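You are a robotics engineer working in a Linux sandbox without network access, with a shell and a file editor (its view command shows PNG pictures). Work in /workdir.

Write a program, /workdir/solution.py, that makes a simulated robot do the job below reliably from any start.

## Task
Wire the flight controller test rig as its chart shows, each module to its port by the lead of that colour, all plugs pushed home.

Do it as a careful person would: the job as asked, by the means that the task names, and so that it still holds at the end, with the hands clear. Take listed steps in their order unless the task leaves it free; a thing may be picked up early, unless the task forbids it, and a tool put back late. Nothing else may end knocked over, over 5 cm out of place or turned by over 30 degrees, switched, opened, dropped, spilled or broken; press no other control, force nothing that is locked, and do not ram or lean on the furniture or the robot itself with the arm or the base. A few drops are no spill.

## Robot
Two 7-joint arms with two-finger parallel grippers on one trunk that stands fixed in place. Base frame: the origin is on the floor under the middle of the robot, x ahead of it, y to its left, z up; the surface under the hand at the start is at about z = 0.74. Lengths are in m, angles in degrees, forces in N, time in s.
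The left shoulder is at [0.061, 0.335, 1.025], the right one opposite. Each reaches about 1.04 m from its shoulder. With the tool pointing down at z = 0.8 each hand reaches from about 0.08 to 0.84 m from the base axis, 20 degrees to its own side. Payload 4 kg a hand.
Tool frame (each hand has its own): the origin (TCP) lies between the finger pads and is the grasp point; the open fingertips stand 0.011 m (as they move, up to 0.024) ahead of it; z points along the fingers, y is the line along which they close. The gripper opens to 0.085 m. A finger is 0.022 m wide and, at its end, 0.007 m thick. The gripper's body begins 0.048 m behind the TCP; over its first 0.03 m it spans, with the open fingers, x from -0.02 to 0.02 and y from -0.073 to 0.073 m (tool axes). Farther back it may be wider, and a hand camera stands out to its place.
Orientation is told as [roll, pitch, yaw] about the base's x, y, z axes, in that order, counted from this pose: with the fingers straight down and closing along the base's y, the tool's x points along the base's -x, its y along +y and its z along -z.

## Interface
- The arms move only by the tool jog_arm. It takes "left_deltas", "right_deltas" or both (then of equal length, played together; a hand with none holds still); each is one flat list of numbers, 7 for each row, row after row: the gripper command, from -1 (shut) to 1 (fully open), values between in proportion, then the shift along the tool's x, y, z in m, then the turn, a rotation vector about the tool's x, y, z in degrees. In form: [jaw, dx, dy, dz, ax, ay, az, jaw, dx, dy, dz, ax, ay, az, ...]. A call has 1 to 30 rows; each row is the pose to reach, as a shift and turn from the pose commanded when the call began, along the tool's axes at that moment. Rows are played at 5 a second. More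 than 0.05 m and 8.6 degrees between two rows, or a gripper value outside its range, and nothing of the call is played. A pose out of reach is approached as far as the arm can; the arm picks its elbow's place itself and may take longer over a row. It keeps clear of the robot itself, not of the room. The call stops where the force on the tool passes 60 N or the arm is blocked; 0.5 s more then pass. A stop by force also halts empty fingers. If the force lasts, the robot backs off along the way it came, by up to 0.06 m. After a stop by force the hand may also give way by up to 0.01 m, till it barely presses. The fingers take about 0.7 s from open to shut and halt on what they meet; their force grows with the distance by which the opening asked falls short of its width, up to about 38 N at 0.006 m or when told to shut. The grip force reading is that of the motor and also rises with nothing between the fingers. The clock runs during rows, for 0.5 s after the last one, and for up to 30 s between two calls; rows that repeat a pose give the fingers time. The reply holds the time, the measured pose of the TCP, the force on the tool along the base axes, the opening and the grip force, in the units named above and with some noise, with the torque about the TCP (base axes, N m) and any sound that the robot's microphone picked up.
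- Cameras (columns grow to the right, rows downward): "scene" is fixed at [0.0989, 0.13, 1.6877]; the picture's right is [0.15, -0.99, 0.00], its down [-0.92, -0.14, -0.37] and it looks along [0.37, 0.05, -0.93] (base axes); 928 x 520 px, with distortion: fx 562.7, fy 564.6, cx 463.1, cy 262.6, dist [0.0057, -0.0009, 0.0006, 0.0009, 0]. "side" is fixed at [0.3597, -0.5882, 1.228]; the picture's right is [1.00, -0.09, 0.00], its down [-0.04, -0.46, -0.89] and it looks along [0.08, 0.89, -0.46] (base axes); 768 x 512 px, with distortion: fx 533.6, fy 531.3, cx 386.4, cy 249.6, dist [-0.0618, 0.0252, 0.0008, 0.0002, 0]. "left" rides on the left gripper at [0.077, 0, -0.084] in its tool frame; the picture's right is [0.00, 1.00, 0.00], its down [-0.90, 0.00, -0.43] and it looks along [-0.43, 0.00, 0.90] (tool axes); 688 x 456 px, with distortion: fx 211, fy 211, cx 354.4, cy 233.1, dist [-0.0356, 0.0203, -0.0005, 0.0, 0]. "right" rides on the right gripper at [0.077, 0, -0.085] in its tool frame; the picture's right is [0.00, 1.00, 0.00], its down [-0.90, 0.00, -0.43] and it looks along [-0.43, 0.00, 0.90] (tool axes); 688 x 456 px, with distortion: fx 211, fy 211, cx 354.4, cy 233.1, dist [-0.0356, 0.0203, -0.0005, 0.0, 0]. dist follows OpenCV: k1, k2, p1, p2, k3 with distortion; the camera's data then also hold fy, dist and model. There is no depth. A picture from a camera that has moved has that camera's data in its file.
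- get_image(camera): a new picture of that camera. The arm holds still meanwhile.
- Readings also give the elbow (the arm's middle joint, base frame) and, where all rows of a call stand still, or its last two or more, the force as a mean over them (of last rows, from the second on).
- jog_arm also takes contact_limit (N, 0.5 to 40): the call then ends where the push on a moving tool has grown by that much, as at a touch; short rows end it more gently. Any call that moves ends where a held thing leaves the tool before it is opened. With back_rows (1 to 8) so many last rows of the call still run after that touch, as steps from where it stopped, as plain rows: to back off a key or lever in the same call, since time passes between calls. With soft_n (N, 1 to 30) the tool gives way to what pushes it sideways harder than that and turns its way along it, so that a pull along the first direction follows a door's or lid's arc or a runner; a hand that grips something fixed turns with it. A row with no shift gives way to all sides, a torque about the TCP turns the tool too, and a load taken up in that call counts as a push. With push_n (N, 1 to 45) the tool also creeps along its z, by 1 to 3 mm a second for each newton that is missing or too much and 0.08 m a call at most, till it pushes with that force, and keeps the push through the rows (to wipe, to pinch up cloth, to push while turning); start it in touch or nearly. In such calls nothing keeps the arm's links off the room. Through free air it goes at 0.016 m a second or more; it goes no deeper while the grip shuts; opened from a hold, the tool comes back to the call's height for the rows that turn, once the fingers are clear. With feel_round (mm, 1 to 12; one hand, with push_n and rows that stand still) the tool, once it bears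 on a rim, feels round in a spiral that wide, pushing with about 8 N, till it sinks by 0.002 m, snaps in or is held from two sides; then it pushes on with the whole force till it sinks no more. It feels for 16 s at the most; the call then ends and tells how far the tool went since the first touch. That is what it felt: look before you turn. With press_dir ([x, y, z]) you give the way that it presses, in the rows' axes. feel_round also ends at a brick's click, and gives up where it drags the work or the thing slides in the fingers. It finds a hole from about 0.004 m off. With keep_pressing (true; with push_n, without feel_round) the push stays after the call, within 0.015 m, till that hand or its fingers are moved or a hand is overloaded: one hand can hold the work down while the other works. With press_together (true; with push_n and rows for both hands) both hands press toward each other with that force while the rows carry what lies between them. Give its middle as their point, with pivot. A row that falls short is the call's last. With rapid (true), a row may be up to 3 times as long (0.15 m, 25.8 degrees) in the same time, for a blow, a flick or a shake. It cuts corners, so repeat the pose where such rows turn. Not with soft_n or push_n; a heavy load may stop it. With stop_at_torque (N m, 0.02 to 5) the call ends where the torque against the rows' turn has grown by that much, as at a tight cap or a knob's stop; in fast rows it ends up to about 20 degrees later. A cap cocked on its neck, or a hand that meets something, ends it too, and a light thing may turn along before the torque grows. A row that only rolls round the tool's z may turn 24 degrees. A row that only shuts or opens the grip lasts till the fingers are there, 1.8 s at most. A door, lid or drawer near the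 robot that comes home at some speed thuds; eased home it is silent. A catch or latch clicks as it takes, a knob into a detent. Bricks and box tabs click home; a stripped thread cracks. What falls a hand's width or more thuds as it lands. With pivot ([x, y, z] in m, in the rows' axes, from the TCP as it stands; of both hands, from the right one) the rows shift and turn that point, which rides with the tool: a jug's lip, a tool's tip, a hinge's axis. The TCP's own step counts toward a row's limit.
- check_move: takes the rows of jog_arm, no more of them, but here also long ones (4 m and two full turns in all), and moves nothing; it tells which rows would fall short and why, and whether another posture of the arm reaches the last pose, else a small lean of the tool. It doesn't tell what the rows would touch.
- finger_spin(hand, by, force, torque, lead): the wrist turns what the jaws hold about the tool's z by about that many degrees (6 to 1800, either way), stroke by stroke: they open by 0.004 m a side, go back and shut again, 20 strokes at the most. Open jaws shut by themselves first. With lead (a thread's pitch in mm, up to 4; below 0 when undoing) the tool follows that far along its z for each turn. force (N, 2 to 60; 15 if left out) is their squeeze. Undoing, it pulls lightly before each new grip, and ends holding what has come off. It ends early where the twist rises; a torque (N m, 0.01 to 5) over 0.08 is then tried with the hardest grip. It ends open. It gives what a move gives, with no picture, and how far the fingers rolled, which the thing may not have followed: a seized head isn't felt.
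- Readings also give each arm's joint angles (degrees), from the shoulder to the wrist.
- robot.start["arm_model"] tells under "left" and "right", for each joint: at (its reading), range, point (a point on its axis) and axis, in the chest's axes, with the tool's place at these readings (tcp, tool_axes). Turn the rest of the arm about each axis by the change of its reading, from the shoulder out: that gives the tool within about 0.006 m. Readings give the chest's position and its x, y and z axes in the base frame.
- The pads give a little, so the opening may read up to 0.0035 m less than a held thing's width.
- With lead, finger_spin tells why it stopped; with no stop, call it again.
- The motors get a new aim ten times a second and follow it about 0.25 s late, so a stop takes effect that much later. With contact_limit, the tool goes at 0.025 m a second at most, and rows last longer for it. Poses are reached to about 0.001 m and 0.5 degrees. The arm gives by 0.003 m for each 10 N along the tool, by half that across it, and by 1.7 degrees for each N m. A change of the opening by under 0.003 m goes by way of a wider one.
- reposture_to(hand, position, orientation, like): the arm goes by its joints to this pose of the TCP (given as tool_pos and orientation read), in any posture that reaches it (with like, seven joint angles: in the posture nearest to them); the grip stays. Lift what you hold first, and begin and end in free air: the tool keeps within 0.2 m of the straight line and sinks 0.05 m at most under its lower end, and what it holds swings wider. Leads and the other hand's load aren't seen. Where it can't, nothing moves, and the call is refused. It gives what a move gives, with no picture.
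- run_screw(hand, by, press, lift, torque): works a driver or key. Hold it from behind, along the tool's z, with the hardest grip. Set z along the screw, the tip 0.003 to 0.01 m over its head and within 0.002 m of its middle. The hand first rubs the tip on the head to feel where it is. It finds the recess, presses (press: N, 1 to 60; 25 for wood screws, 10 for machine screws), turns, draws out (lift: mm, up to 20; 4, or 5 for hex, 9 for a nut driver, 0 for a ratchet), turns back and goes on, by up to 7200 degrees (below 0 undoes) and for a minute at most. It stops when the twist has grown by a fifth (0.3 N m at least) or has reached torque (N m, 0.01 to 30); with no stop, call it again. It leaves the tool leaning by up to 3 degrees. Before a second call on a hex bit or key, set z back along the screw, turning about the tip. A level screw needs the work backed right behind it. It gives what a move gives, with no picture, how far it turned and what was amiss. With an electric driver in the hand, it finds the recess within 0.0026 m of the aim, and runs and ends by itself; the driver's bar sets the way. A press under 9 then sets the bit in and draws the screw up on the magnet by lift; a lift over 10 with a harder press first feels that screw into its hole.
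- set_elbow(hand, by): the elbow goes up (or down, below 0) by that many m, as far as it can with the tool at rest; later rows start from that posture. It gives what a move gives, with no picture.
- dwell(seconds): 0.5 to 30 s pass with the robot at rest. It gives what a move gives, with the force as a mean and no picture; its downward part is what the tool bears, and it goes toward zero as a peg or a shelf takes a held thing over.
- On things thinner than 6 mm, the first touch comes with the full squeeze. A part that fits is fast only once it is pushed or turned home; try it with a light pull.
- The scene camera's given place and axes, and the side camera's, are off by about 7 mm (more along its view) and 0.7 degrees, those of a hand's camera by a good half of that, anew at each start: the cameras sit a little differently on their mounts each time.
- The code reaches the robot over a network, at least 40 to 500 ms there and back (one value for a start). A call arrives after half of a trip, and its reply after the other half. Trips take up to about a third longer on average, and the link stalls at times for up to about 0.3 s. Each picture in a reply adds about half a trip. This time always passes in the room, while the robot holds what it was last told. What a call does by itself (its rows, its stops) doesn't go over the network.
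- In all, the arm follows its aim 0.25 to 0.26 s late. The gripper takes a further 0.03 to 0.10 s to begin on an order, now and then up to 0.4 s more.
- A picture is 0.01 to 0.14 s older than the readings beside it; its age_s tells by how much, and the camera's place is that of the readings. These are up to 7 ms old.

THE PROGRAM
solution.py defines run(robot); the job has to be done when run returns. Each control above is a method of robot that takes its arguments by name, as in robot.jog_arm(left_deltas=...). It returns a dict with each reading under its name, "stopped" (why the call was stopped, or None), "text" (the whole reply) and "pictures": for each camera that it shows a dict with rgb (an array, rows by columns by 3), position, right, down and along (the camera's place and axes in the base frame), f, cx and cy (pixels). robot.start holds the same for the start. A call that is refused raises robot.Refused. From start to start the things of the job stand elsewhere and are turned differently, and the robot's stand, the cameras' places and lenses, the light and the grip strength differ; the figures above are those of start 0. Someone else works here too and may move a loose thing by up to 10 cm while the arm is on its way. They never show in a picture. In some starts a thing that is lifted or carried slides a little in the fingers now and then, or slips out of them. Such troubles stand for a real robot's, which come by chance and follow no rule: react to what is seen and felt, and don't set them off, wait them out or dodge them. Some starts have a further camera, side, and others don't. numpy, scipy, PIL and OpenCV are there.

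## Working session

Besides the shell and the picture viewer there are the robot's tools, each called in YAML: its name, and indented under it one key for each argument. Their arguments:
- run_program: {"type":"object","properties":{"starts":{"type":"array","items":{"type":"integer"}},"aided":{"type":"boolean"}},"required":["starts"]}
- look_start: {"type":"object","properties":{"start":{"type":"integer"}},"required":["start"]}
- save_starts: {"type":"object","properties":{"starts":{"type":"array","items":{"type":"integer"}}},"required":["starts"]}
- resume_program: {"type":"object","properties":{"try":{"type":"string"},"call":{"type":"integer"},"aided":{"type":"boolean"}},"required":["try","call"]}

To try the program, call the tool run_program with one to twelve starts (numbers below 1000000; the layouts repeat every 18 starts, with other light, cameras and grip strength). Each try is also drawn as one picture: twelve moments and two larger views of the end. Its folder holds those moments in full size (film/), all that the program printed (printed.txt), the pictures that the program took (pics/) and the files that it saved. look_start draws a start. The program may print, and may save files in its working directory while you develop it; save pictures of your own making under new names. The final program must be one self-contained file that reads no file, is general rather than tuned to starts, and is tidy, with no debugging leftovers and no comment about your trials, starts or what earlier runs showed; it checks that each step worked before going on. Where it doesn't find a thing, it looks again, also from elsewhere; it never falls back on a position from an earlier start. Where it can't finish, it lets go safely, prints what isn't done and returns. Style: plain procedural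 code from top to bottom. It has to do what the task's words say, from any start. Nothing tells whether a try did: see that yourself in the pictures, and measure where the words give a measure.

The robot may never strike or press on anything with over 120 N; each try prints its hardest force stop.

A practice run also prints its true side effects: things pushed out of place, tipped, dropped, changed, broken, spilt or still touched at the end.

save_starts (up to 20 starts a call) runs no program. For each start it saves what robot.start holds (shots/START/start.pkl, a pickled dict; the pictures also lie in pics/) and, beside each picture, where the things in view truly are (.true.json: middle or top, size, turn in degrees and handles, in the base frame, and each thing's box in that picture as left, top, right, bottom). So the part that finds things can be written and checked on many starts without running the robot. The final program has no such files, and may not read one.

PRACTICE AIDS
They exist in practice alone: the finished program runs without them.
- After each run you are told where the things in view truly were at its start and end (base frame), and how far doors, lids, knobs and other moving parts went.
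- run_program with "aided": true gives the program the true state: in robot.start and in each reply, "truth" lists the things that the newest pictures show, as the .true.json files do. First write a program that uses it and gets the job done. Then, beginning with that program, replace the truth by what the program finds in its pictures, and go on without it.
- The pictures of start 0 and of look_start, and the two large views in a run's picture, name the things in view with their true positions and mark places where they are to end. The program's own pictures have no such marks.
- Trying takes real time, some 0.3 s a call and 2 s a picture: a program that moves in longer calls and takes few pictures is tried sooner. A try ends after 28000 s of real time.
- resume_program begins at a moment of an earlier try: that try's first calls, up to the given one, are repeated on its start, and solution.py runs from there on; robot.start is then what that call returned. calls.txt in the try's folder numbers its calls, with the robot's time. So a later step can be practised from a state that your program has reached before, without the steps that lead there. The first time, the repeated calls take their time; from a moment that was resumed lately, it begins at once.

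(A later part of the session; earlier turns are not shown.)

```bash
cd /workdir && cat src/d_motion.py src/e_survey.py src/f_plugs.py
```

```text
# ---------------------------------------------------------------- moving the hands

def hand_axes(yaw, tilt=0.0, lean=0.0):
    """The tool's axes with the fingers pointing ahead by tilt and to the left by lean, turned about the vertical by yaw."""
    return attitude(lean, -tilt, yaw)


def pose(job, hand="left"):
    reading = job["reading"]
    return np.array(reading[hand + "_tool_pos"], float), attitude(*reading[hand + "_orientation"])


def note(job, reading):
    job["reading"] = reading
    job["heard"] += [line for line in reading["text"].splitlines() if line.startswith("heard")]


def jog(job, rows, hand="left", **options):
    """Plays rows of shift and turn with the hand's present opening. Returns why it stopped, or None."""
    jaw = float(np.clip(2 * job["opening"][hand] / FULL_OPENING - 1, -1, 1))
    flat = [float(value) for row in rows for value in (jaw, *row)]
    note(job, job["robot"].jog_arm(**{hand + "_deltas": flat}, **options))
    return job["reading"]["stopped"]


def travel(job, goals, step=0.035, rest=1, hand="left", **options):
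    """Takes the hand through goals, each a place and axes, in straight lines. Returns whether it got there.

    It always turns by way of the forward heading, so that the wrist is not wound up."""
    origin, frame = place, axes = pose(job, hand)
    path = []
    for goal, goal_axes in goals:
        angles = orientation_of(axes)
        turn = orientation_of(goal_axes) - angles
        count = int(np.ceil(max(1, np.linalg.norm(goal - place) / step, np.abs(turn).sum() / 8)))
        path += [(place + (goal - place) * part, attitude(*(angles + turn * part))) for part in np.arange(1, count + 1) / count]
        place, axes = goal, goal_axes
    path += path[-1:] * rest
    for first in range(0, len(path), 22):
        piece = path[first:first + 22]
        rows = [[*(frame.T @ (place - origin)), *Rotation.from_matrix(frame.T @ axes).as_rotvec(degrees=True)]
                for place, axes in piece]
        stopped = jog(job, rows, hand, **options)
        origin, frame = piece[-1]
        place, axes = pose(job, hand)
        if stopped or np.linalg.norm(place - origin) > 0.008 or Rotation.from_matrix(axes.T @ frame).magnitude() > 0.06:
            return False
    return True


def settle(job, place, axes, within=0.0005, tries=3):
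    """Corrects what the left hand is still off from a pose. Returns the distance that is left."""
    for _ in range(tries):
        now, now_axes = pose(job)
        if np.linalg.norm(now - place) < within and Rotation.from_matrix(now_axes.T @ axes).magnitude() < 0.008:
            break
        travel(job, [(place, axes)])
    return float(np.linalg.norm(pose(job)[0] - place))


def set_opening(job, opening):
    """Opens or shuts the left hand where it stands and returns the width reached."""
    job["opening"]["left"] = opening
    jog(job, [np.zeros(6)])
    return job["reading"]["left_grip_width"]


def take_picture(job):
    return job["robot"].get_image(camera="left")["pictures"]["left"]


def take_view(job):
    return make_view(take_picture(job), job["mount"])


def raised(goal, by):
    return goal[0] + by * UP, goal[1]


def within_reach(goal):
    """A pose tipped from or towards the shoulder so that the wrist stays where the arm reaches well at that height."""
    place, axes = goal
    outward = np.r_[place[:2] - SHOULDER, 0.0]
    span = np.linalg.norm(outward)
    shortest, longest = (np.interp(place[2] - TABLE_Z, [0.05, 0.13, 0.25, 0.42], limits)
                         for limits in ([0.245, 0.28, 0.32, 0.40], [0.72, 0.70, 0.60, 0.47]))
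    slant = axes[:, 2] @ outward / span
    wanted = np.clip(slant, min((span - longest) / WRIST_LENGTH, 0.8), max((span - shortest) / WRIST_LENGTH, 0.0))
    turn = np.cross(outward / span, UP) * (np.arcsin(wanted) - np.arcsin(slant))
    return place, Rotation.from_rotvec(turn).as_matrix() @ axes


def above(goal, height=CARRY_HEIGHT):
    """A pose, raised if need be to this height of the tool over the table."""
    return within_reach(raised(goal, max(0.0, TABLE_Z + height - goal[0][2])))


# ---------------------------------------------------------------- getting ready

def arm_at(job, joints):
    """The left tool's place and axes at these joint angles, and a point on each joint's axis."""
    start = job["robot"].start
    model = start["arm_model"]["left"]
    turn, shift, points = np.eye(3), np.array(start["chest position"], float), []
    for at, point, axis, angle in zip(model["at"], np.array(model["point"]), np.array(model["axis"]), joints):
        points.append(turn @ point + shift)
        spin = Rotation.from_rotvec(axis * (angle - at), degrees=True).as_matrix()
        turn, shift = turn @ spin, shift + turn @ (point - spin @ point)
    return turn @ model["tcp"] + shift, turn @ np.array(model["tool_axes"]).T, points


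def take_posture(job, goal, joints):
    """Takes the left arm by its joints to a pose, in the posture nearest to these angles. Returns whether it got there."""
    try:
        note(job, job["robot"].reposture_to(hand="left", position=goal[0].tolist(), orientation=orientation_of(goal[1]).tolist(),
                                            like=[float(angle) for angle in joints]))
    except job["robot"].Refused:
        return False
    return not job["reading"]["stopped"]


def ease_arm(job):
    """Swings the elbow back to its working side, where the joints have most room; the hand ends where it was."""
    place, axes = pose(job)

    def strain(joints):
        at, at_axes, points = arm_at(job, joints)
        elbow, wrist = points[3] - points[1], points[5] - points[1]
        right = np.cross(wrist, UP)
        swing = np.degrees(np.arctan2(elbow @ right, elbow @ np.cross(right, wrist) / np.linalg.norm(wrist)))
        wanted = np.interp(np.degrees(np.arctan2(wrist[1], wrist[0])), [-65, -25], [25, 42])
        return np.r_[(at - place) * 300, Rotation.from_matrix(at_axes.T @ axes).as_rotvec(degrees=True), swing - wanted]

    now = np.array(job["reading"]["left_joint angles"])
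    if abs(strain(now)[-1]) > 10:
        seed = now if now[5] < 0 < now[1] else [*POSTURES[-1], WORKING_ROLL]
        take_posture(job, (place, axes), least_squares(strain, seed, max_nfev=40).x)


def move_over(job, goal):
    """Takes the hand up and across to over a pose, and eases the arm there. Returns whether it got there."""
    arrived = travel(job, [above(pose(job)), above(goal)], step=0.025)
    if arrived:
        ease_arm(job)
    return arrived


def make_room(job):
    """Parks the right hand and brings the left arm into a posture in which its wrist can turn far both ways."""
    place = pose(job, "right")[0]
    parked = travel(job, [(np.array([0.38, place[1], 1.1]), hand_axes(0)), (np.array([0.35, -0.47, 1.1]), hand_axes(20))],
                    step=0.045, hand="right")
    rolls = np.linspace(job["reading"]["left_joint angles"][6], WORKING_ROLL, len(POSTURES) + 1)[1:]
    return parked and all(take_posture(job, arm_at(job, joints)[:2], joints) for joints in np.c_[POSTURES, rolls])


def rig_pose(job, ahead, left, height, yaw=0.0, tilt=0.0):
    """A pose of the hand told in the rig's frame."""
    return from_rig(job["rig"], [ahead, left, height]), hand_axes(job["rig"][3] + yaw, tilt)


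def measure_rig(job):
    """Finds the rig from above, then measures it and the hand camera's mount on its sockets from nearby."""
    for left in (0.2, 0.05, 0.3):
        travel(job, [(np.array([0.40, left, 1.02]), hand_axes(0))])
        score, job["rig"] = find_rig(take_view(job))
        if score > 0.45:
            break
    else:
        return False
    pictures = []
    for looks in ([(-0.09, -0.05, 0.09, 0, 12)],
                  [(-0.06, -0.19, 0.07, 0, 18), (-0.065, -0.17, 0.07, -30, 5), (-0.06, -0.08, 0.07, 35, 18),
                   (-0.06, 0.08, 0.07, -30, 12), (-0.065, 0.16, 0.07, 25, 5)]):
        for look in looks:
            travel(job, [rig_pose(job, *look)], rest=3)
            pictures.append(take_picture(job))
        job["rig"], job["mount"], count, miss = fit_rig(pictures, job["rig"], job["mount"])
        print("rig", job["rig"].round(4), "mount", job["mount"].round(4), count, miss)  # dev
    return count >= 15 and miss < 0.35


# ---------------------------------------------------------------- finding the leads

def ramp(value, low, high):
    return np.clip((value - low) / (high - low), 0, 1)


def mat_colour(job, view):
    grid = plane_grid(np.array([-0.15, 0.0, 0.0]), [0, 1, 0], [1, 0, 0], 0.3, 0.13, 0.004)
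    colours = sample(view["rgb"], project(view, from_rig(job["rig"], grid))).reshape(-1, 3).astype(np.float32)
    level = colours.sum(1)
    return np.maximum(np.median(colours[level >= 0.6 * np.percentile(level, 95)], axis=0), 1)


def colour_masks(rgb, grey):
    """How surely each pixel has each lead's hue, how surely it has none, and its brightness against the mat's."""
    r, g, b = np.moveaxis(rgb.astype(np.float32) / grey, -1, 0)
    warm, leafy, total = r - (g + b) / 2, 0.866 * (g - b), r + g + b
    hue = (np.degrees(np.arctan2(leafy, warm)) + 60) % 360 - 60
    strength = ramp(np.hypot(warm, leafy) / (total + 0.15), 0.07, 0.2)
    return {colour: strength * ((hue >= low) & (hue < high)) for colour, (low, high) in HUES.items()}, 1 - strength, total / 3


def flatten(job, view, centre, half, step):
    """A part of a picture laid flat at the height of a lying plug's axis, with a mask for each lead, in the rig's frame."""
    grid = plane_grid(np.array([*centre, BODY[2]]), [0, 1, 0], [1, 0, 0], half[1], half[0], step)
    eye = to_rig(job["rig"], view["origin"])
    rgb = sample(view["rgb"], project(view, from_rig(job["rig"], grid)))
    masks, plain, level = colour_masks(rgb, mat_colour(job, view))
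    floor = eye + (grid - eye) * eye[2] / (eye[2] - BODY[2])
    known = (rgb.max(-1) > 0) & (grid[..., 0] < -0.003) & (floor[..., 0] > TABLE[0]) & (floor[..., 1] > TABLE[1])
    for name in job["wired"]:
        corners = CORNERS * BODY + [-BODY[0], SOCKETS[name][0], SOCKET_HEIGHT]
        known &= outside_of(corners, eye, grid[..., :2].reshape(-1, 2)).reshape(known.shape) > 0.003
    on_mat = known & (floor[..., 0] > MAT[0] + 0.003) & (floor[..., 1] > MAT[1] + 0.003) & (floor[..., 1] < MAT[2] - 0.003)
    bare = (on_mat & (plain > 0.9) & (level > 0.3)).astype(np.float32)
    weight = bare
    for _ in range(3):
        spread = (0, 0), 0.009 / step
        ground = (cv2.GaussianBlur(level * weight, *spread) + 1e-4) / (cv2.GaussianBlur(weight, *spread) + 1e-4)
        weight = bare * (level < 1.08 * ground)
    masks["white"] = ramp(level / ground, 1.12, 1.36) * plain ** 3 * on_mat
    return {"xy": grid[..., :2], "eye": eye, "step": step, "known": known, "on_mat": on_mat,
            "masks": {colour: (mask * known).astype(np.float32) for colour, mask in masks.items()}}


def other_masks(sheet, colour):
    return np.max([mask for other, mask in sheet["masks"].items() if other != colour], axis=0)


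def in_plug_frame(plug, xy):
    """Distances of points along and across a plug; plug is x, y and heading of its body's middle."""
    local = (xy - plug[:2]) @ turn_z(plug[2])[:2, :2]
    return local[..., 0], local[..., 1]


def outside_of(corners, eye, xy):
    """How far points lie outside the outline that a convex solid casts on the flattened picture."""
    flat = eye[:2] + (corners[:, :2] - eye[:2]) * ((eye[2] - BODY[2]) / (eye[2] - corners[:, 2:]))
    hull = flat[cv2.convexHull((flat * 1000).astype(np.float32), returnPoints=False)[:, 0]]
    edges = np.roll(hull, -1, axis=0) - hull
    normals = edges[:, ::-1] * [1, -1] / (np.linalg.norm(edges, axis=1, keepdims=True) + 1e-9)
    return (normals @ xy.T - (normals * hull).sum(1)[:, None]).max(0)


def plug_misfit(state, eye, xy, mask, hidden, blur):
    """Where a colour mask differs from a lying plug; state is the plug and by how much the mask is swollen."""
    corners = (CORNERS * BODY) @ turn_z(state[2]).T + [state[0], state[1], BODY[2]]
    along, across = in_plug_frame(state, xy)
    back = -BODY[0] - along
    body = outside_of(corners, eye, xy) - state[3]
    top = outside_of(corners[CORNERS[:, 2] > 0], eye, xy) - state[3]
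    tail = np.maximum(np.abs(across) - np.interp(back, [0, 0.009, 0.011], [0.0032, 0.0024, 0.0012]), np.abs(back - 0.007) - 0.011)
    wedge = np.maximum(np.abs(across) - np.interp(back, [0, 0.009, 0.02], [0.004, 0.004, 0.007]), -back)
    least = ramp(-np.minimum(top, tail), -blur, blur)
    whole = ramp(-np.minimum(body, tail), -blur, blur)
    most = ramp(-np.minimum(body, wedge), -blur, blur)
    missing = 0.7 * np.maximum(least - mask, 0) + 0.3 * np.maximum(whole - mask, 0)
    return missing * (1 - 0.6 * hidden) + np.maximum(mask - most, 0) * ramp(-body, -0.009, -0.004)


def fit_plug(sheet, colour, centre, headings):
    """The plug that best explains a colour mask near a place: x, y, heading and the share of its area that disagrees."""
    near = (np.linalg.norm(sheet["xy"] - centre, axis=-1) < 0.031) & sheet["on_mat" if colour == "white" else "known"]
    if near.sum() * sheet["step"] ** 2 < 0.001:
        return np.array([*centre, 0.0, 9.0])
    data = (sheet["eye"], sheet["xy"][near], sheet["masks"][colour][near], other_masks(sheet, colour)[near], 1.5 * sheet["step"])
    starts = sorted(([*centre, heading, 0.0] for heading in headings), key=lambda s: (plug_misfit(np.array(s), *data) ** 2).sum())
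    units = np.array([0.001, 0.001, 4.0, 0.0005])
    fits = [least_squares(lambda s, s0=start: np.r_[plug_misfit(s0 + (s - 100) * units, *data), 2 * (s[3] - 100)],
                          np.full(4, 100.0), diff_step=0.001, xtol=1e-5, ftol=1e-3, max_nfev=15) for start in starts[:2]]
    best = int(np.argmin([fit.cost for fit in fits]))
    state = starts[best] + (fits[best].x - 100) * units
    return np.array([state[0], state[1], wrap(state[2]), 2 * fits[best].cost * sheet["step"] ** 2 / (4 * BODY[0] * BODY[1])])


def find_plugs(sheet, colour, count):
    """What looks like plugs of one colour on the table, the surest first: place, heading and misfit."""
    thick = cv2.GaussianBlur(sheet["masks"][colour], (0, 0), 0.0045 / sheet["step"])
    found = []
    for _ in range(4):
        peak = np.unravel_index(thick.argmax(), thick.shape)
        if thick[peak] < 0.55 or sum(plug[3] < 0.15 for plug in found) >= count:
            break
        blob = (np.linalg.norm(sheet["xy"] - sheet["xy"][peak], axis=-1) < 0.016) & (thick > 0.8 * thick[peak])
        plug = fit_plug(sheet, colour, sheet["xy"][blob].mean(0), np.arange(-180, 180, 20))
        along, across = in_plug_frame(plug, sheet["xy"])
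        thick[blob | ((np.abs(along) < 0.021) & (np.abs(across) < 0.011))] = 0
        if all(np.linalg.norm(plug[:2] - other[:2]) > 0.011 for other in found):
            found.append(plug)
    return sorted(found, key=lambda plug: plug[3])[:count]


def look_up(sheet, field, xy):
    """The values of a map of the sheet at these places."""
    cells = np.rint((xy - sheet["xy"][0, 0]) / sheet["step"]).astype(int)
    return field[np.clip(cells[..., 0], 0, field.shape[0] - 1), np.clip(cells[..., 1], 0, field.shape[1] - 1)]


def draw(sheet, outlines):
    """A map of the sheet that marks what lies within these outlines."""
    marked = np.zeros(sheet["known"].shape, np.uint8)
    for outline in outlines:
        cells = np.rint((np.array(outline) - sheet["xy"][0, 0]) / sheet["step"]).astype(np.int32)
        cv2.fillPoly(marked, [np.ascontiguousarray(cells[:, ::-1])], 1)
    return marked > 0


def distance_to(sheet, marked):
    return np.minimum(cv2.distanceTransform((~marked).astype(np.uint8), cv2.DIST_L2, 5), 1e4) * sheet["step"]


def plug_outline(plug):
    corners = np.array([[0.014, 0.007], [0.024, 0.0], [0.014, -0.007], [-0.014, -0.007], [-0.028, 0.0], [-0.014, 0.007]])
    return plug[:2] + corners @ turn_z(plug[2])[:2, :2].T


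def cable_points(sheet, colour):
    """Places along a lead where its cable runs straight and alone, each with the cable's heading."""
    step = sheet["step"]
    smooth = cv2.GaussianBlur(sheet["masks"][colour], (0, 0), 0.0015 / step)
    along_x, along_y = np.gradient(smooth)
    xx, xy, yy = (cv2.GaussianBlur(term, (0, 0), 0.005 / step) for term in (along_x ** 2, along_x * along_y, along_y ** 2))
    heading = np.degrees(np.arctan2(-2 * xy, yy - xx)) / 2
    ridge = smooth * (np.hypot(2 * xy, xx - yy) > 0.75 * (xx + yy)) * (cv2.GaussianBlur(smooth, (0, 0), 0.008 / step) < 0.26)
    points = []
    while ridge.max() > 0.35 and len(points) < 30:
        peak = np.unravel_index(ridge.argmax(), ridge.shape)
        points.append(np.array([*sheet["xy"][peak], heading[peak], 0.0]))
        ridge[np.linalg.norm(sheet["xy"] - sheet["xy"][peak], axis=-1) < 0.014] = 0
    return points


def survey(job, viewpoint):
    """Looks at the mat from above and returns its flattened picture and the loose plugs of each lead."""
    goal = within_reach(rig_pose(job, *viewpoint))
    if not move_over(job, goal):
        travel(job, [above(pose(job), viewpoint[2])])
        take_posture(job, goal, [*POSTURES[-1], WORKING_ROLL])
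    sheet = flatten(job, take_view(job), (-0.16, -0.03), (0.16, 0.38), 0.001)
    return sheet, {colour: find_plugs(sheet, colour, len(set(names) - job["wired"])) for colour, names in CHART.items()}


def looks_home(job, view, colour, socket):
    """Whether a picture from above shows a plug of this colour in a socket, standing out no farther than it should."""
    grid = plane_grid(np.array([-0.028, SOCKETS[socket][0], SOCKET_HEIGHT + BODY[2]]), [0, 1, 0], [1, 0, 0], 0.018, 0.012, 0.0005)
    rgb = sample(view["rgb"], project(view, from_rig(job["rig"], grid))).astype(np.float32)
    back, aside = -grid[:, 0, 0], np.abs(grid[0, :, 1] - SOCKETS[socket][0])
    top = np.median(rgb[back < 0.024][:, aside < 0.004], axis=(0, 1))
    ground = np.median(rgb[back > 0.026][:, aside > 0.008], axis=(0, 1))
    masks, plain, level = colour_masks(top[None], np.maximum(ground, 1))
    if not (plain * level > 1.25 if colour == "white" else masks[colour] > 0.5):
        print("home", socket, -1)  # dev
        return False
    likeness = ramp((rgb - ground) @ (top - ground) / np.sum((top - ground) ** 2), 0.3, 0.7)
    width = likeness[:, aside < 0.011].sum(1)
    length = back.min() + np.ptp(back) * ramp(width / max(width[back < 0.024].mean(), 1), 0.55, 0.85).mean()
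    print("home", socket, round(length, 4))  # dev
    return length < 0.0305
```

```bash
cd /workdir && cat src/g_grip.py src/h_plan.py
```

```text
# ---------------------------------------------------------------- choosing a grip

def fixed_things(job):
    """Points on the rig's face, the wall and the plugs that are home, in the base frame."""
    face = plane_grid(np.array([0.0, 0.0, 0.046]), [0, 1, 0], UP, RIG_HALF, 0.03, 0.006)
    wall = plane_grid(np.array([-0.15, WALL, 0.36]), [1, 0, 0], UP, 0.27, 0.36, 0.015)
    plugs = [CORNERS * BODY + [-BODY[0] - back, SOCKETS[name][0], SOCKET_HEIGHT] for name in job["wired"] for back in (0, 0.01)]
    return from_rig(job["rig"], np.vstack([face.reshape(-1, 3), wall.reshape(-1, 3), *plugs]))


def clearance(things, goal):
    """How far the hand, opened for a plug, stays from these points."""
    x, y, z = ((things - goal[0]) @ goal[1]).T
    behind = FINGER_LENGTH - z
    ahead, camera, side = (np.interp(behind, OUTLINE[:, 0], column) for column in OUTLINE.T[1:])
    return np.max([-x - ahead, x - camera, np.abs(y) - side, -behind], axis=0).min()


def reach_margin(goal):
    """How far a pose near the table lies within the ring that the left arm reaches."""
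    span = np.linalg.norm((goal[0] - WRIST_LENGTH * goal[1][:, 2])[:2] - SHOULDER)
    return min(span - 0.245, 0.72 - span)


def roll_margin(job, xy, heading):
    """About how far the wrist can still turn when the hand has this heading at places in the rig's frame."""
    x, y = np.moveaxis(xy @ turn_z(job["rig"][3])[:2, :2].T + job["rig"][:2] - SHOULDER, -1, 0)
    return 175 - np.abs(85 - 70 * np.hypot(x, y) + 1.1 * np.degrees(np.arctan2(y, x)) - job["rig"][3] - heading)


def grip_pose(job, plug, grip):
    """The hand's pose about a lying plug, with the fingertips just over the height of a lying cable."""
    axes = hand_axes(job["rig"][3] + plug[2] + grip["turn"], grip["tilt"], grip["lean"])
    tips = np.array([*plug[:2], 0.004 + FINGER_HALF * abs(np.sin(np.radians(grip["tilt"])))])
    return from_rig(job["rig"], tips + grip["along"] * turn_z(plug[2])[:, 0]) - FINGER_LENGTH * axes[:, 2], axes


def can_plug_in(grip):
    return grip["kind"] != "cable" and grip["turn"] == 0 and -0.008 < grip["along"] < -0.003 and grip["tilt"] > -7


def find_grips(job, sheet, loose, colour, target, kind):
    """The grips on a lying plug or cable that the arm reaches and that hit nothing fixed, with costs for what is in their way."""
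    things, cables = fixed_things(job), other_masks(sheet, colour)
    neighbours = draw(sheet, [plug_outline(other) for other in sum(loose.values(), [])
                              if kind == "cable" or np.linalg.norm(other[:2] - target[:2]) > 0.009])
    lengthwise, crosswise = turn_z(target[2]).T[:2, :2]
    turn = 0 if abs(target[2]) < 160 and roll_margin(job, target[:2], target[2]) > 20 else 180
    shifts = ((-0.0035, 0.0), (-0.007, 0.4), (0.004, 1.0), (-0.014, 1.5), (0.013, 1.5)) if kind == "plug" else ((0.0, 0.0),)
    slants = ((7, 0), (0, 0), (14, 0), (-6, 0), (21, 0), (-14, 0), (7, 8), (0, 8), (7, -8)) if kind == "plug" else ((0, 0),)
    grips = []
    for along, along_cost in shifts:
        patch = plane_grid(target[:2] + along * lengthwise, lengthwise, crosswise, 0.012, 0.021, 0.001)
        cable, block = look_up(sheet, cables, patch), look_up(sheet, neighbours, patch)
        clutter = (12 * ramp(block.sum(), 0, 25) + (3 if kind == "plug" else 12) * ramp(cable.sum(), 10, 90)
                   + 8 * ramp(cable[17:26].sum(), 4, 20))
        for tilt, lean in slants:
            grip = {"kind": kind, "target": target, "turn": turn, "along": along, "tilt": tilt, "lean": lean}
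            goal = grip_pose(job, target, grip)
            room, reach = clearance(things, goal), reach_margin(goal)
            if room > 0.002 and reach > 0:
                tight = 2 * ramp(-room, -0.009, -0.002) + 2 * ramp(-reach, -0.025, 0.0)
                grips.append({**grip, "cost": float(clutter + along_cost + tight + 0.03 * abs(tilt - 6) + 0.05 * abs(lean))})
    return grips


def socket_grip(socket):
    """The grip that takes a plug out of its socket."""
    return {"kind": "socket", "socket": socket, "target": np.array([-BODY[0], SOCKETS[socket][0], 0.0, 0.0]),
            "turn": 0, "along": -0.007, "tilt": 7, "lean": 0, "cost": 0.0}


def choose_grips(job, sheet, loose, colour, to_socket):
    """The best ways to take a lead: by each loose plug, by its plug that is home, else by its cable close to a plug."""
    failed = [place for other, place in job["failed"] if other == colour]

    def cheapest(grips):
        for grip in grips:
            setbacks = sum(np.linalg.norm(place - grip["target"][:2]) < 0.03 for place in failed)
            nearest = min((np.linalg.norm(plug[:2] - grip["target"][:2]) for plug in loose[colour]), default=0.0)
            grip["cost"] += 4.5 * setbacks + {"plug": 5 * (to_socket and not can_plug_in(grip)) + 2 * len(failed),
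                                              "socket": 9, "cable": 12 + 30 * nearest + len(failed)}[grip["kind"]]
        return sorted(grips, key=lambda grip: grip["cost"])[:1]

    grips = [grip for plug in loose[colour] if plug[3] < WORST_MISFIT
             for grip in cheapest(find_grips(job, sheet, loose, colour, plug, "plug"))]
    home = [name for name in CHART[colour] if name in job["wired"]]
    if home:
        return grips + cheapest([socket_grip(home[0])])
    if all(grip["cost"] > 12 for grip in grips):
        grips += cheapest([grip for point in cable_points(sheet, colour) for grip in find_grips(job, sheet, loose, colour, point, "cable")])
    return grips


# ---------------------------------------------------------------- planning the next move

def home_of(socket):
    return np.array([-BODY[0], SOCKETS[socket][0]])


def heading_of(direction):
    return np.degrees(np.arctan2(direction[..., 1], direction[..., 0]))


def sockets_of(colour, side):
    """A lead's two sockets: for side 1 the left one first, for side -1 the right one."""
    return sorted(CHART[colour], key=lambda name: -side * SOCKETS[name][0])


def side_of(job, sheet, loose, colour, grip):
    """1 if a grip takes a lead's left end, -1 for its right one.

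    A lead has a lasting bend in its middle, and that stays on the robot's side only as long as the ends keep their sides."""
    ends = [plug[:2] for plug in loose[colour]] + [home_of(name) for name in CHART[colour] if name in job["wired"]]
    ends.sort(key=lambda end: np.linalg.norm(end - grip["target"][:2]))
    chord = [*ends[0], heading_of(ends[1] - ends[0])] if len(ends) == 2 else grip["target"]
    bulge = -in_plug_frame(np.array(chord), middle_of(sheet, colour, grip["target"]))[1]
    if grip["kind"] == "socket":
        bulge -= 0.015 if grip["socket"] == sockets_of(colour, 1)[0] else -0.015
    return 1 if bulge > 0 else -1


def middle_of(sheet, colour, plug):
    return np.vstack([plug[:2], sheet["xy"][sheet["masks"][colour] > 0.5]]).mean(0)


def bend_of(one, other, side):
    """Where a lead's bend comes to lie between its end of this side and its other end."""
    span = side * (one - other)
    width = np.maximum(np.linalg.norm(span, axis=-1, keepdims=True), 1e-6)
    return (one + other) / 2 + span[..., ::-1] * [-1, 1] / width * np.sqrt(np.maximum(LEG ** 2 - width ** 2 / 4, 0))


def loop_outline(colour):
    """The part of the mat that a lead covers once both its plugs are home."""
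    right, left = sorted(SOCKETS[name][0] for name in CHART[colour])
    depth, middle = bend_of(*map(home_of, sockets_of(colour, 1)), 1)
    return [(0, left), (-0.06, left), (depth, middle + 0.015), (depth, middle - 0.015), (-0.06, right), (0, right)]


def along_line(sheet, field, start, end):
    """A map's values at points spread along straight lines."""
    return look_up(sheet, field, start[..., None, :] + (end - start)[..., None, :] * np.linspace(0.1, 1, 9)[:, None])


def cost_maps(job, sheet, loose, colour, reserved):
    """What it costs to have a lead's plug lie, land or stay at each place, and its cable lie or be dragged there.

    The loops of the reserved leads are still to be laid and must not come to lie over this lead."""
    x, y = np.moveaxis(sheet["xy"], -1, 0)
    others = [other for other in CHART if other != colour and not set(CHART[other]) <= job["wired"]]
    any_cable = distance_to(sheet, other_masks(sheet, colour) > 0.4)
    loose_cable = distance_to(sheet, sum((sheet["masks"][other] for other in others), 0 * x) > 0.4)
    loose_plug = distance_to(sheet, draw(sheet, [plug_outline(plug) for other in others for plug in loose[other]]))
    loops = draw(sheet, [loop_outline(other) for other in reserved])
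    from_loops = distance_to(sheet, loops) - distance_to(sheet, ~loops)
    span = np.linalg.norm(from_rig(job["rig"], np.dstack([x, y, 0 * x]))[..., :2] - SHOULDER, axis=-1)
    right_end = MAT[1] if colour == "white" else TABLE[1]
    crowded = 5 * ramp(-any_cable, -0.028, -0.008) ** 2 + 8 * ramp(-loose_plug, -0.04, -0.015) ** 2
    awkward = (6 * ramp(x, -0.08, -0.03) + 6 * ramp(y, 0.24, 0.28) + 20 * ramp(-x, 0.235, 0.285)
               + 10 * ramp(right_end - y, -0.045, -0.01) + 10 * ramp(-span, -0.285, -0.225) + 10 * ramp(span, 0.69, 0.76))
    stay = 15 * ramp(-from_loops, -0.04, -0.02) + 4 * ramp(-from_loops, -0.09, -0.04) + 60 * np.maximum(-from_loops, 0)
    return {"lie": crowded + awkward + stay, "stay": stay,
            "land": cv2.GaussianBlur(crowded + awkward + stay, (0, 0), 0.012 / sheet["step"]),
            "drag": 6 * ramp(-loose_plug, -0.03, -0.005) + 1.5 * ramp(-loose_cable, -0.015, -0.005),
            "cable": ((30 if reserved else 12) * ramp(-loose_plug, -0.025, -0.005) + 4 * ramp(-loose_cable, -0.015, -0.005)
                      + 3 * (from_loops < 0) + 10 * ramp(y, WALL - 0.02, WALL + 0.02) + 10 * ramp(x, -0.03, 0.0)
                      + 3 * ramp(right_end - y, 0.0, 0.03))}


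def lying_cost(sheet, maps, held, other, side):
    """The cost of a lead's cable when its held plug ends at one place and its other plug lies at another."""
    bend, apart = bend_of(held, other, side), np.linalg.norm(held - other, axis=-1)
    cable = sum(along_line(sheet, maps["cable"], end, bend).mean(-1) for end in (held, other))
    beside = side * (held - other)[..., 1]
    return cable + 4 * ramp(-apart, -0.19, -0.13) + 8 * ramp(-beside, -0.11, 0.0) + 1000 * ((apart > 0.26) | (beside < 0))


def landing_cost(job, sheet, maps, colour, side, landing):
    """The cost of landing a lead's other plug at a place while the held one goes into the socket of its side."""
    home, next_home = map(home_of, sockets_of(colour, side))
    bend, last_bend = bend_of(home, landing, side), bend_of(home, next_home, side)
    heading = heading_of(landing - [-0.06, home[1]])
    askew = 3 * ramp(np.abs(heading), 115, 160) + 4 * ramp(-roll_margin(job, landing, heading), -45, -20)
    swept = np.maximum(*(along_line(sheet, maps["drag"], start, last_bend).max(-1) for start in (bend, (bend + landing) / 2)))
    return look_up(sheet, maps["land"], landing) + lying_cost(sheet, maps, home, landing, side) + askew + swept


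def plan_move(job, sheet, loose, maps, colour, grip, to_socket):
    """A lead's move with this grip: into a socket, or out of the way.

    The move has a landing place for the lead's other plug unless that one stays in its socket,
    and a spot at which the held plug is laid down if it does not go in."""
    spots = plane_grid(np.array([-0.165, -0.06]), [0, 1], [1, 0], 0.31, 0.09, 0.015).reshape(-1, 2)
    home = [name for name in CHART[colour] if name in job["wired"] and name != grip.get("socket")]
    if home:
        side, cost, other = 1 if home[0] == sockets_of(colour, -1)[0] else -1, np.zeros(1), home_of(home[0])
    else:
        side = side_of(job, sheet, loose, colour, grip)
        cost = landing_cost(job, sheet, maps, colour, side, spots) if to_socket else look_up(sheet, maps["land"], spots) + (
            look_up(sheet, maps["lie"], spots) + lying_cost(sheet, maps, spots[None], spots[:, None], side)).min(1)
        other = spots[cost.argmin()]
    unmoved = to_socket * (np.linalg.norm(spots - grip["target"][:2], axis=-1) < 0.04)
    spot = spots[(look_up(sheet, maps["lie"], spots) + lying_cost(sheet, maps, spots, other, side) + 100 * unmoved).argmin()]
    in_the_way = look_up(sheet, maps["stay"], np.array([plug[:2] for plug in loose[colour]]).reshape(-1, 2)).sum()
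    return {"colour": colour, "grip": grip, "side": side, "socket": sockets_of(colour, side)[0] if to_socket else None,
            "landing": None if home else other, "spot": np.array([*spot, wrap(heading_of(spot - other) - 90 * side)]),
            "cost": float(cost.min() + grip["cost"]),
            "gain": float(in_the_way - look_up(sheet, maps["stay"], np.array([spot, other])).sum())}


def plan_moves(job, sheet, loose, colour, reserved):
    """The moves that can be made with a lead: into a socket, or out of the way if loops are reserved."""
    maps = cost_maps(job, sheet, loose, colour, reserved)
    return [plan_move(job, sheet, loose, maps, colour, grip, not reserved)
            for grip in choose_grips(job, sheet, loose, colour, not reserved)]


def choose_move(job, sheet, loose, open_leads):
    """The next move: loose leads are taken out from where the first open lead's loop will lie, then that lead is plugged in."""
    room = distance_to(sheet, draw(sheet, [loop_outline(open_leads[0])]))
    moves = [move for rank, other in enumerate(open_leads)
             if rank and job["moved"].count(other) < 4 and not job["wired"] & set(CHART[other])
             and any(look_up(sheet, room, plug[:2]) < 0.025 for plug in loose[other])
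             for move in plan_moves(job, sheet, loose, other, open_leads[:rank]) if move["gain"] > 5]
    return min(moves or plan_moves(job, sheet, loose, open_leads[0], []), key=lambda move: move["cost"], default=None)
```

```bash
cd /workdir && cat src/i_handle.py src/x_run.py src/z_dev.py
```

```text
# ---------------------------------------------------------------- handling a lead

def held_pose(job, ahead, left, height, heading=0.0):
    """The hand's pose that puts the held plug's middle level at a place in the rig's frame."""
    axes = hand_axes(job["rig"][3] + heading, job["held"]["tilt"])
    return from_rig(job["rig"], [ahead, left, height]) - axes @ job["held"]["offset"], axes


def best_grip(job, sheet, loose, move, plug):
    """The cheapest grip on a plug with which the arm also reaches the move's end."""
    def cost(grip):
        end = (-0.02, SOCKETS[move["socket"]][0], 0.06, 0.0) if move["socket"] else (*move["spot"][:2], 0.03, move["spot"][2])
        unfit = move["socket"] is not None and not can_plug_in(grip)
        return grip["cost"] + 5 * ramp(-reach_margin(rig_pose(job, *end, grip["tilt"])), -0.025, 0.01) + 5 * unfit
    return min(find_grips(job, sheet, loose, move["colour"], plug, "plug"), key=cost, default=None)


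def hover(job, goal):
    return move_over(job, goal) and travel(job, [raised(goal, 0.055)], rest=2)


def aim_at_plug(job, loose, move):
    """Looks at a lying plug from close by, following it if it has moved. Returns the grip for it, or None."""
    grip = move["grip"]
    for _ in range(3):
        plug = grip["target"]
        if not hover(job, grip_pose(job, plug, grip)):
            return None
        sheet = flatten(job, take_view(job), plug[:2], (0.06, 0.06), 0.0007)
        seen = fit_plug(sheet, move["colour"], plug[:2], [plug[2], plug[2] + 180])
        grip = best_grip(job, sheet, loose, move, seen)
        print("hover", seen, grip)  # dev
        if seen[3] > WORST_MISFIT or grip is None:
            return None
        if np.linalg.norm(seen[:2] - plug[:2]) < 0.008 and abs(wrap(seen[2] - plug[2])) < 15:
            return grip
    return None


def take_hold(job, loose, move):
    """Closes the fingers on a lying plug, a plug in its socket or a cable. Returns whether they hold just that."""
    kind = move["grip"]["kind"]
    grip = aim_at_plug(job, loose, move) if kind == "plug" else move["grip"]
    if grip is None:
        return False
    height = SOCKET_HEIGHT if kind == "socket" else BODY[2]
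    goal = raised(grip_pose(job, grip["target"], grip), height - BODY[2])
    if not ((kind == "plug" or hover(job, goal)) and travel(job, [raised(goal, 0.055), raised(goal, 0.035)], step=0.02, rest=0)
            and travel(job, [goal], step=0.005, contact_limit=10)):
        print("blocked", pose(job)[0] - goal[0])  # dev
        return False
    settle(job, *raised(goal, -0.0035 if kind == "cable" else 0.0), within=0.001, tries=1)
    width = set_opening(job, 0.0)
    print("width", round(width, 4))  # dev
    if not (0.001 < width < 0.006 if kind == "cable" else 0.012 < width < 0.0158):
        set_opening(job, GRIP_OPENING)
        return False
    place, axes = pose(job)
    job["held"] = {**grip, "width": width, "offset": axes.T @ (from_rig(job["rig"], [*grip["target"][:2], height]) - place) * [1, 0, 1]}
    if kind == "socket":
        travel(job, [held_pose(job, -0.045, grip["target"][1], height)], step=0.005)
        job["heard"].clear()
    return still_held(job)


def still_held(job):
    return job["reading"]["left_grip_width"] > 0.6 * job["held"]["width"]


def on_its_side(job):
    """Whether the fingers hold a plug by its flat faces, which are a little closer together than its sides."""
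    return job["held"]["kind"] != "cable" and job["held"]["width"] < 0.01355


def free_heading(job, heading, places):
    """The hand's heading nearest to the one that points the held plug so, with room for the hand at all these places."""
    things, wanted = fixed_things(job), wrap(heading + job["held"]["turn"])
    for turn in np.clip(wanted, -110, 110) * np.linspace(1, 0, 9):
        goals = [within_reach(held_pose(job, *place, turn)) for place in places]
        if (all(clearance(things, goal) > 0.012 for goal in goals) and reach_margin(goals[-1]) > 0.005
                and roll_margin(job, np.array(places)[:, :2], turn).min() > 25):
            break
    return turn


def lift_point(job, sheet, colour):
    """The place over which the held lead is lifted: near its middle, away from the wall, the rig and the shoulder."""
    place = np.clip(middle_of(sheet, colour, job["held"]["target"]) + [0.03, 0.0], [-0.16, -0.34], [-0.06, 0.195])
    outward = place - to_rig(job["rig"], [*SHOULDER, 0.0])[:2]
    return place + outward * max(0.0, 0.37 / np.linalg.norm(outward) - 1)


def lay_out(job, start, landing, end):
    """Lifts the held lead till it hangs clear, which draws it out from among the others, and lays it out afresh.

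    Its other plug is let down on the landing place, and the cable is laid from there towards end. A plug that is
    held on its side is turned across that way, so that the other one comes to lie flat."""
    length = max(np.linalg.norm(end - landing), LAYING_PATH[-1][0])
    lifting = [(*start, height) for height in (CARRY_HEIGHT, 0.25, LAYING_PATH[0][1])]
    laying = [(*(landing + (end - landing) * away / length), height) for away, height in LAYING_PATH]
    crossing = np.linspace(lifting[-1], laying[0], 2 + int(np.linalg.norm(start - laying[0][:2]) / 0.13))
    way = heading_of(end - landing)
    heading = free_heading(job, way - np.sign(way) * (85 if on_its_side(job) else 15), lifting + laying)
    print("laying", round(way), round(heading))  # dev
    lifting, crossing, laying = ([within_reach(held_pose(job, *place, heading)) for place in places]
                                 for places in (lifting, crossing, laying))
    # The hanging lead swings once in six rows, so crossing over in stages of twelve leaves it calm.
    crossing_step = np.linalg.norm(crossing[1][0] - crossing[0][0]) / 11.5 + 1e-6
    stages = [([raised(pose(job), 0.05), within_reach((lifting[0][0], pose(job)[1])), lifting[0]], 0.025), (lifting[1:], 0.02),
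              *(([goal], crossing_step) for goal in crossing[1:]), (laying[1:], 0.015)]
    for goals, step in stages:
        if not (travel(job, goals, step) and still_held(job)):
            print("short", job["reading"]["stopped"], job["reading"]["left_joint angles"])  # dev
            return False
        ease_arm(job)
    return True


def lay_down(job, spot):
    """Lays the held plug on the mat, coming in low from its cable's side so that the bend falls flat behind it."""
    place = (*spot[:2], BODY[2] + 0.0005)
    goal = within_reach(held_pose(job, *place, free_heading(job, spot[2], [place])))
    for back in (0.045, 0.025, 0.0):
        behind = within_reach(raised((goal[0] - back * turn_z(spot[2])[:, 0], goal[1]), 0.04))
        if clearance(fixed_things(job), behind) > 0.008 and reach_margin(behind) > 0.01:
            break
    if not (move_over(job, behind) and travel(job, [behind, raised(goal, 0.025)], step=0.02)):
        print("fell short", job["reading"]["stopped"], job["reading"]["left_joint angles"])  # dev
        goal = raised(pose(job), goal[0][2] - pose(job)[0][2])
    if still_held(job):
        travel(job, [goal], step=0.005, contact_limit=6)


def plug_in(job, socket):
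    """Pushes the held plug into a socket, feeling for it if need be. Returns whether it snapped home."""
    left, kind = SOCKETS[socket]
    over = held_pose(job, -0.06, left, SOCKET_HEIGHT + 0.01)
    before = held_pose(job, -BODY[0] - TIP[kind] - 0.005, left, SOCKET_HEIGHT)
    if not (move_over(job, over) and travel(job, [over], step=0.025, rest=2) and still_held(job)):
        print("carry", job["reading"]["stopped"], job["reading"]["left_joint angles"])  # dev
        return False
    for feel in (False, True):
        travel(job, [before], step=0.01)
        settle(job, *before)
        if not still_held(job):
            break
        count = len(job["heard"])
        if feel:
            inward = pose(job)[1].T @ turn_z(job["rig"][3])[:, 0]
            jog(job, [np.zeros(6)] * 3, push_n=18, feel_round=5, press_dir=inward.tolist())
        else:
            travel(job, [held_pose(job, -BODY[0] + 0.013, left, SOCKET_HEIGHT)], step=0.0025, rest=2, contact_limit=18)
        print("push", socket, job["held"]["width"], round(-to_rig(job["rig"], pose(job)[0] + pose(job)[1] @ job["held"]["offset"])[0] - BODY[0], 4), job["heard"][count:])  # dev
        if any("snap" in line for line in job["heard"][count:]):
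            return True
    travel(job, [before], step=0.01); take_picture(job)  # dev
    travel(job, [before, over], step=0.01)
    return False


def let_go(job):
    set_opening(job, GRIP_OPENING)
    job["held"] = None


def make_move(job, sheet, loose, move):
    """Takes a lead, lays it out afresh if it is free, and puts the held plug into its socket or down on the mat."""
    colour, socket, spot = move["colour"], move["socket"], move["spot"]
    job["wired"].discard(move["grip"].get("socket"))
    if not take_hold(job, loose, move):
        job["failed"].append((colour, move["grip"]["target"][:2]))
        return let_go(job)
    unfit = on_its_side(job) and SOCKETS[CHART[colour][0]][1] == "usb" and job["held"]["kind"] == "plug"
    ready = socket is not None and can_plug_in(job["held"]) and not unfit
    if move["landing"] is not None:
        end = np.array([-0.06, SOCKETS[socket][0]]) if ready else spot[:2] - 0.03 * turn_z(spot[2])[:2, 0]
        ready = lay_out(job, lift_point(job, sheet, colour), move["landing"], end) and ready
        job["failed"] = [failure for failure in job["failed"] if failure[0] != colour]
    if ready and plug_in(job, socket):
        job["wired"].add(socket)
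    elif still_held(job):
        lay_down(job, spot)
        job["failed"] += [(colour, spot[:2])] * (2 if unfit else socket is not None)
    let_go(job)


def check_sockets(job):
    """Looks along the rig, and puts in afresh each plug that does not look home; an empty socket counts as open again.

    Returns whether all looked well."""
    doubtful = []
    for first in range(0, len(SOCKETS), 3):
        names = list(SOCKETS)[first:first + 3]
        if job["wired"] & set(names):
            move_over(job, rig_pose(job, 0.0, SOCKETS[names[1]][0], 0.14))
            view = take_view(job)
            doubtful += [(colour, name) for colour in CHART for name in CHART[colour]
                         if name in job["wired"] & set(names) and not looks_home(job, view, colour, name)]
    job["heard"].clear()
    for colour, name in doubtful:
        print("reseat", name)  # dev
        make_move(job, None, None, {"colour": colour, "grip": socket_grip(name), "socket": name, "landing": None,
                                    "spot": np.array([-0.11, SOCKETS[name][0], 0.0])})
    return not doubtful


# ---------------------------------------------------------------- the job

def wire_rig(job):
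    """Plugs the leads in one after the other, looking afresh before every move."""
    lost, misses, checks = [], 0, 0
    while True:
        if len(job["moved"]) > 40: return  # dev
        if (job["wired"] == set(SOCKETS) or any("pop" in line for line in job["heard"])) and checks < 8:
            checks += 1
            if not check_sockets(job):
                continue
        open_leads = [colour for colour in ORDER if not set(CHART[colour]) <= job["wired"]
                      and colour not in lost and job["moved"].count(colour) < 20]
        if not open_leads:
            return
        sheet, loose = survey(job, VIEWPOINTS[misses])
        print("state", set(job["wired"]), list(job["failed"]), loose)  # dev
        move = choose_move(job, sheet, loose, open_leads)
        print("move", move)  # dev
        if move:
            job["moved"].append(move["colour"])
            make_move(job, sheet, loose, move)
        elif misses == len(VIEWPOINTS) - 1:
            lost.append(open_leads[0])
        misses = 0 if move else (misses + 1) % len(VIEWPOINTS)


def withdraw(job):
    """Puts down what the hand still holds and takes it clear of the leads."""
    if job["held"]:
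        lay_down(job, np.array([-0.12, to_rig(job["rig"], pose(job)[0])[1].clip(-0.24, 0.24), 0.0]))
        let_go(job)
    move_over(job, rig_pose(job, *VIEWPOINTS[0]))


def run(robot):
    job = {"robot": robot, "reading": robot.start, "opening": {"left": FULL_OPENING, "right": FULL_OPENING},
           "heard": [], "mount": np.zeros(6), "rig": None, "held": None, "wired": set(), "failed": [], "moved": []}
    if not make_room(job):
        print("Nothing is wired: the arms could not be brought into place.")
        return
    if not any(measure_rig(job) for _ in range(3)):
        print("Nothing is wired: the rig was not found.")
        return
    let_go(job)
    try:
        wire_rig(job)
    except robot.Refused as refusal:
        print("A move was refused:", refusal)
    withdraw(job)
    print("state", set(job["wired"]), list(job["failed"]), survey(job, VIEWPOINTS[0])[1])  # dev
    print("END", len(job["wired"]), len(job["moved"]))  # dev
    for colour, names in CHART.items():
        if not set(names) <= job["wired"]:
            print(f"Not done: the {colour} lead from {names[0]} to port {names[1]}.")


import pickle as _pickle, time as _time, traceback as _tb
_LOG = []
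_MODEL = {"left": {'at': [12.87, 9.65, 28.94, 92.46, -4.74, 79.1, -163.39], 'range': [[-175.0, 175.0], [-126.0, 126.0], [-175.0, 175.0], [2.0, 145.0], [-175.0, 175.0], [-117.0, 117.0], [-175.0, 175.0]], 'point': [[0.06, 0.33, -0.1284], [0.0612, 0.3352, 0.0], [0.097, 0.3336, 0.2074], [0.1331, 0.3196, 0.4143], [0.3309, 0.3721, 0.3744], [0.4307, 0.4017, 0.3544], [0.4307, 0.4015, 0.1869]], 'axis': [[0.0, 0.0, -1.0], [0.2227, 0.9749, 0.0], [0.1634, -0.0373, 0.9858], [-0.2702, 0.9594, 0.0811], [0.9409, 0.281, -0.189], [-0.2861, 0.9582, 0.0], [0.0001, 0.0, -1.0]], 'slides': [False, False, False, False, False, False, False], 'tcp': [0.4308, 0.4015, 0.0449], 'tool_axes': [[-1.0, -0.0003, -0.0001], [-0.0003, 1.0, 0.0], [0.0001, 0.0, -1.0]]}}
class _Proxy:
    def __init__(self, robot):
        self._r = robot; self.start = robot.start; self.Refused = robot.Refused; self.n = 0
        if 'arm_model' not in self.start: self.start = dict(self.start, arm_model=_MODEL)
    def __getattr__(self, name):
        f = getattr(self._r, name)
        def call(**kw):
            self.n += 1
            try:
                r = f(**kw)
            except Exception as e:
                _LOG.append((self.n, name, kw, {'refused': str(e)})); print('REFUSED', name, str(e)[:300]); raise
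            e = dict(r)
            if e.get('pictures'):
                e['pictures'] = {c: {k: (cv2.imencode('.png', v, [cv2.IMWRITE_PNG_COMPRESSION, 1])[1] if k == 'rgb' else v) for k, v in p.items()} for c, p in e['pictures'].items()}
            _LOG.append((self.n, name, kw, e))
            if r.get('truth'): self.truth = r['truth']
            return r
        return call
_run = run
_print = print
def print(*a, **k):
    _LOG.append((_P[0].n, 'print', a, None)); 
    if a and isinstance(a[0], str) and a[0] == 'END': _print('[%d]' % _P[0].n, *a, **k)
_P = [None]
def run(robot):
    _P[0] = _Proxy(robot); t = _time.time()
    np.set_printoptions(precision=4, suppress=True, linewidth=200)
    try:
        _run(_P[0])
    except Exception:
        _print(_tb.format_exc())
    finally:
        _pickle.dump(_LOG, open('log.pkl', 'wb')); _print('real time', round(_time.time() - t))
```

```bash
cd /workdir && ls runs | tail -30; ls runs/014_start19; cat lg.py; cat show.py; cat dv.py
```

```text
011_start0
011_start6
012_start0
012_start1
012_start10
012_start14
012_start2
012_start3
012_start5
012_start8
013_start0
013_start1
013_start10
013_start14
013_start17
013_start3
013_start5
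013_start8
014_start19
014_start21
014_start22
014_start23
014_start24
014_start25
014_start27
014_start28
014_start29
014_start30
014_start32
014_start35
calls.txt
film
film.png
log.pkl
pics
printed.txt
solution.py
from dv import *
def f(p): return '(%d,%d,%d)'%(round(-p[0]*1000),round(p[1]*1000),round(p[2])) if len(p)>2 else '(%d,%d)'%(round(-p[0]*1000),round(p[1]*1000))
def lines(run):
    L=pickle.load(open(f'/workdir/runs/{run}/log.pkl','rb')); out=['']; m=None
    for n,name,a,e in L:
        if name!='print':
            if 'refused' in e: out[-1]+=f' REFUSED{n} '+e['refused'][:80]; continue
            h=[l for l in e.get('text','').splitlines() if l.startswith('heard') and l!='heard: snap']
            if h: out[-1]+=f' !!{n}:{h[0][7:]}'
            if e.get('stopped') and 'changed' not in e['stopped'] and 'feel_round' not in a: out[-1]+=f" !!{n}:{e['stopped'][15:70]}"
            if any('out of reach' in k for k in e): out[-1]+=f" !!{n}:REACH{e['left_joint angles']}"
            continue
        k=a[0]
        if k=='state':
            if m and m['landing'] is not None and a[3][m['colour']]:
                p=min(a[3][m['colour']],key=lambda p:np.linalg.norm(p[:2]-m['landing'])); d=p[:2]-m['landing']
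                out[-1]+=f' land{d[0]*-1000:+.0f},{d[1]*1000:+.0f},h{p[2]:.0f}'
            miss=[c[0]+str(sum(p[3]<0.3 for p in a[3][c])) for c in CHART if sum(p[3]<0.3 for p in a[3][c])!=len(set(CHART[c])-a[1])]
            out.append(f'{n} '+('MISS '+','.join(miss)+' ' if miss else '')); m=None
        elif k=='move':
            m=a[1]; out[-1]+=('none' if m is None else f"{m['colour'][0].upper()}{'' if m['grip']['kind']=='plug' else '-'+m['grip']['kind']}{f(m['grip']['target'][:3])}>{m['socket'] or f(m['spot'])}"+('' if m['landing'] is None else '/'+f(m['landing'])+f" c{m['cost']:.0f}"))
        elif k=='hover':
            g=a[2]; out[-1]+=(f" m{a[1][3]:.2f}" if a[1][3]>0.08 else '')+(' nogrip' if not g else '' if can_plug_in(g) and g['cost']<1.5 else f" g[{g['turn']},{g['along']*1000:.0f},{g['tilt']},{g['lean']},{g['cost']:.1f}]")
        elif k=='width': out[-1]+=f" w{a[1]*1000:.1f}" if not 0.01365<a[1]<0.0146 else ''
        elif k=='push': out[-1]+=(f" gap{a[3]*1000:.1f}" if abs(a[3])>0.002 else '')+('' if a[4] else ' NOSNAP')
        elif k=='laying': out[-1]+=f' L{a[1]}'+(f'/{a[2]}' if abs(a[1]-a[2])>3 else '')
        elif k=='home': out[-1]+='' if 0<a[2]<0.03 else f' home:{a[1]}={a[2]}'
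        elif k!='rig': out[-1]+=' '+' '.join(str(x) for x in a)[:130]
    return [l for l in out if l]
if __name__=='__main__':
  for r in sys.argv[1:]:
    print('##',r); print('\n'.join(lines(r)))
from dv import *
# usage: show.py run ov [from to] | show.py run pic|crop n n n
run=sys.argv[1]; L,pics,rig,mount=load(run)
def lab(im,t):
    im=np.ascontiguousarray(im); cv2.putText(im,str(t),(5,im.shape[0]-8),0,0.55,(255,255,0),2); return im
if sys.argv[2]=='ov':
    a,b=(int(sys.argv[3]),int(sys.argv[4])) if len(sys.argv)>4 else (0,9999)
    st={n:kw for n,name,kw,e in L if name=='print' and kw[0]=='state'}; mv={n:kw[1] for n,name,kw,e in L if name=='print' and kw[0]=='move'}
    ps=[p for p in pics if p['n'] in st and a<=p['n']<=b]
    step=0.0018 if len(ps)>9 else 0.0014
    ims=[]
    px=lambda q:(int(round((0.34-q[1])/step)),int(round((0.03-q[0])/step)))
    for p in ps:
        g=plane_grid(from_rig(rig,[-0.135,-0.025,0.0065]),[0,-1,0],[-1,0,0],0.365,0.165,step); v=make_view(p,mount)
        im=np.ascontiguousarray(sample(v['rgb'],project(v,g)))
        for c,pl in st[p['n']][3].items():
            for q in pl: cv2.line(im,px(q),px(q[:2]+0.018*turn_z(q[2])[:2,0]),(0,0,0),1)
        m=mv.get(p['n'])
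        if m:
            cv2.circle(im,px(m['grip']['target']),7,(0,255,255),1)
            for q in ([m['landing']] if m['landing'] is not None else [])+([] if m['socket'] else [m['spot']]): cv2.circle(im,px(q),4,(255,0,255),1)
        ims.append(lab(im,p['n']))
    save('m.png',tile(ims,4 if len(ps)>9 else 3))
else:
    ns=[int(a) for a in sys.argv[3:]]
    crop=np.s_[100:380,200:510] if sys.argv[2]=='crop' else np.s_[:,:]
    ims=[lab(p['rgb'][crop],p['n']) for p in pics if p['n'] in ns]
    save('m.png',tile(ims,min(len(ims),5 if sys.argv[2]=='crop' else 2)))
import pickle,glob,time,sys,os
def _load():
    files=sorted(f for f in glob.glob('/workdir/src/[a-w]_*.py'))
    return ''.join(open(f).read() for f in files)
exec(_load())
np.set_printoptions(precision=4,suppress=True,linewidth=200)
def load(run):
    L=pickle.load(open(f'/workdir/runs/{run}/log.pkl','rb'))
    pics=[];rig=mount=None;last=None
    for n,name,kw,e in L:
        if name=='print':
            if kw and isinstance(kw[0],str) and kw[0]=='rig': rig,mount=kw[1],kw[3]
        elif e.get('pictures'):
            for c,p in e['pictures'].items():
                p=dict(p); p['rgb']=cv2.imdecode(p['rgb'],1); p['n']=n; p['truth']=e.get('truth'); p['last']=last; p['cam']=c; pics.append(p)
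        elif 'left_tool_pos' in e: last=e
    return L,pics,rig,mount
def ortho(view,rig,step=0.001,z=0.0065):
    g=plane_grid(from_rig(rig,[-0.15,0,z]),-turn_z(rig[3])[:,1],-turn_z(rig[3])[:,0],0.38,0.2,step)
    return sample(view['rgb'],project(view,g))
def save(name,im): cv2.imwrite('/workdir/tmp/'+name,np.ascontiguousarray(im[...,::-1]) if im.ndim==3 else im)
def tile(ims,n):
    ims=list(ims)+[np.zeros_like(ims[0])]*(-len(ims)%n)
    return np.vstack([np.hstack(ims[i:i+n]) for i in range(0,len(ims),n)])
SET=['008_start0','007_start1','008_start2','007_start3']+[f'008_start{i}' for i in range(4,10)]
```

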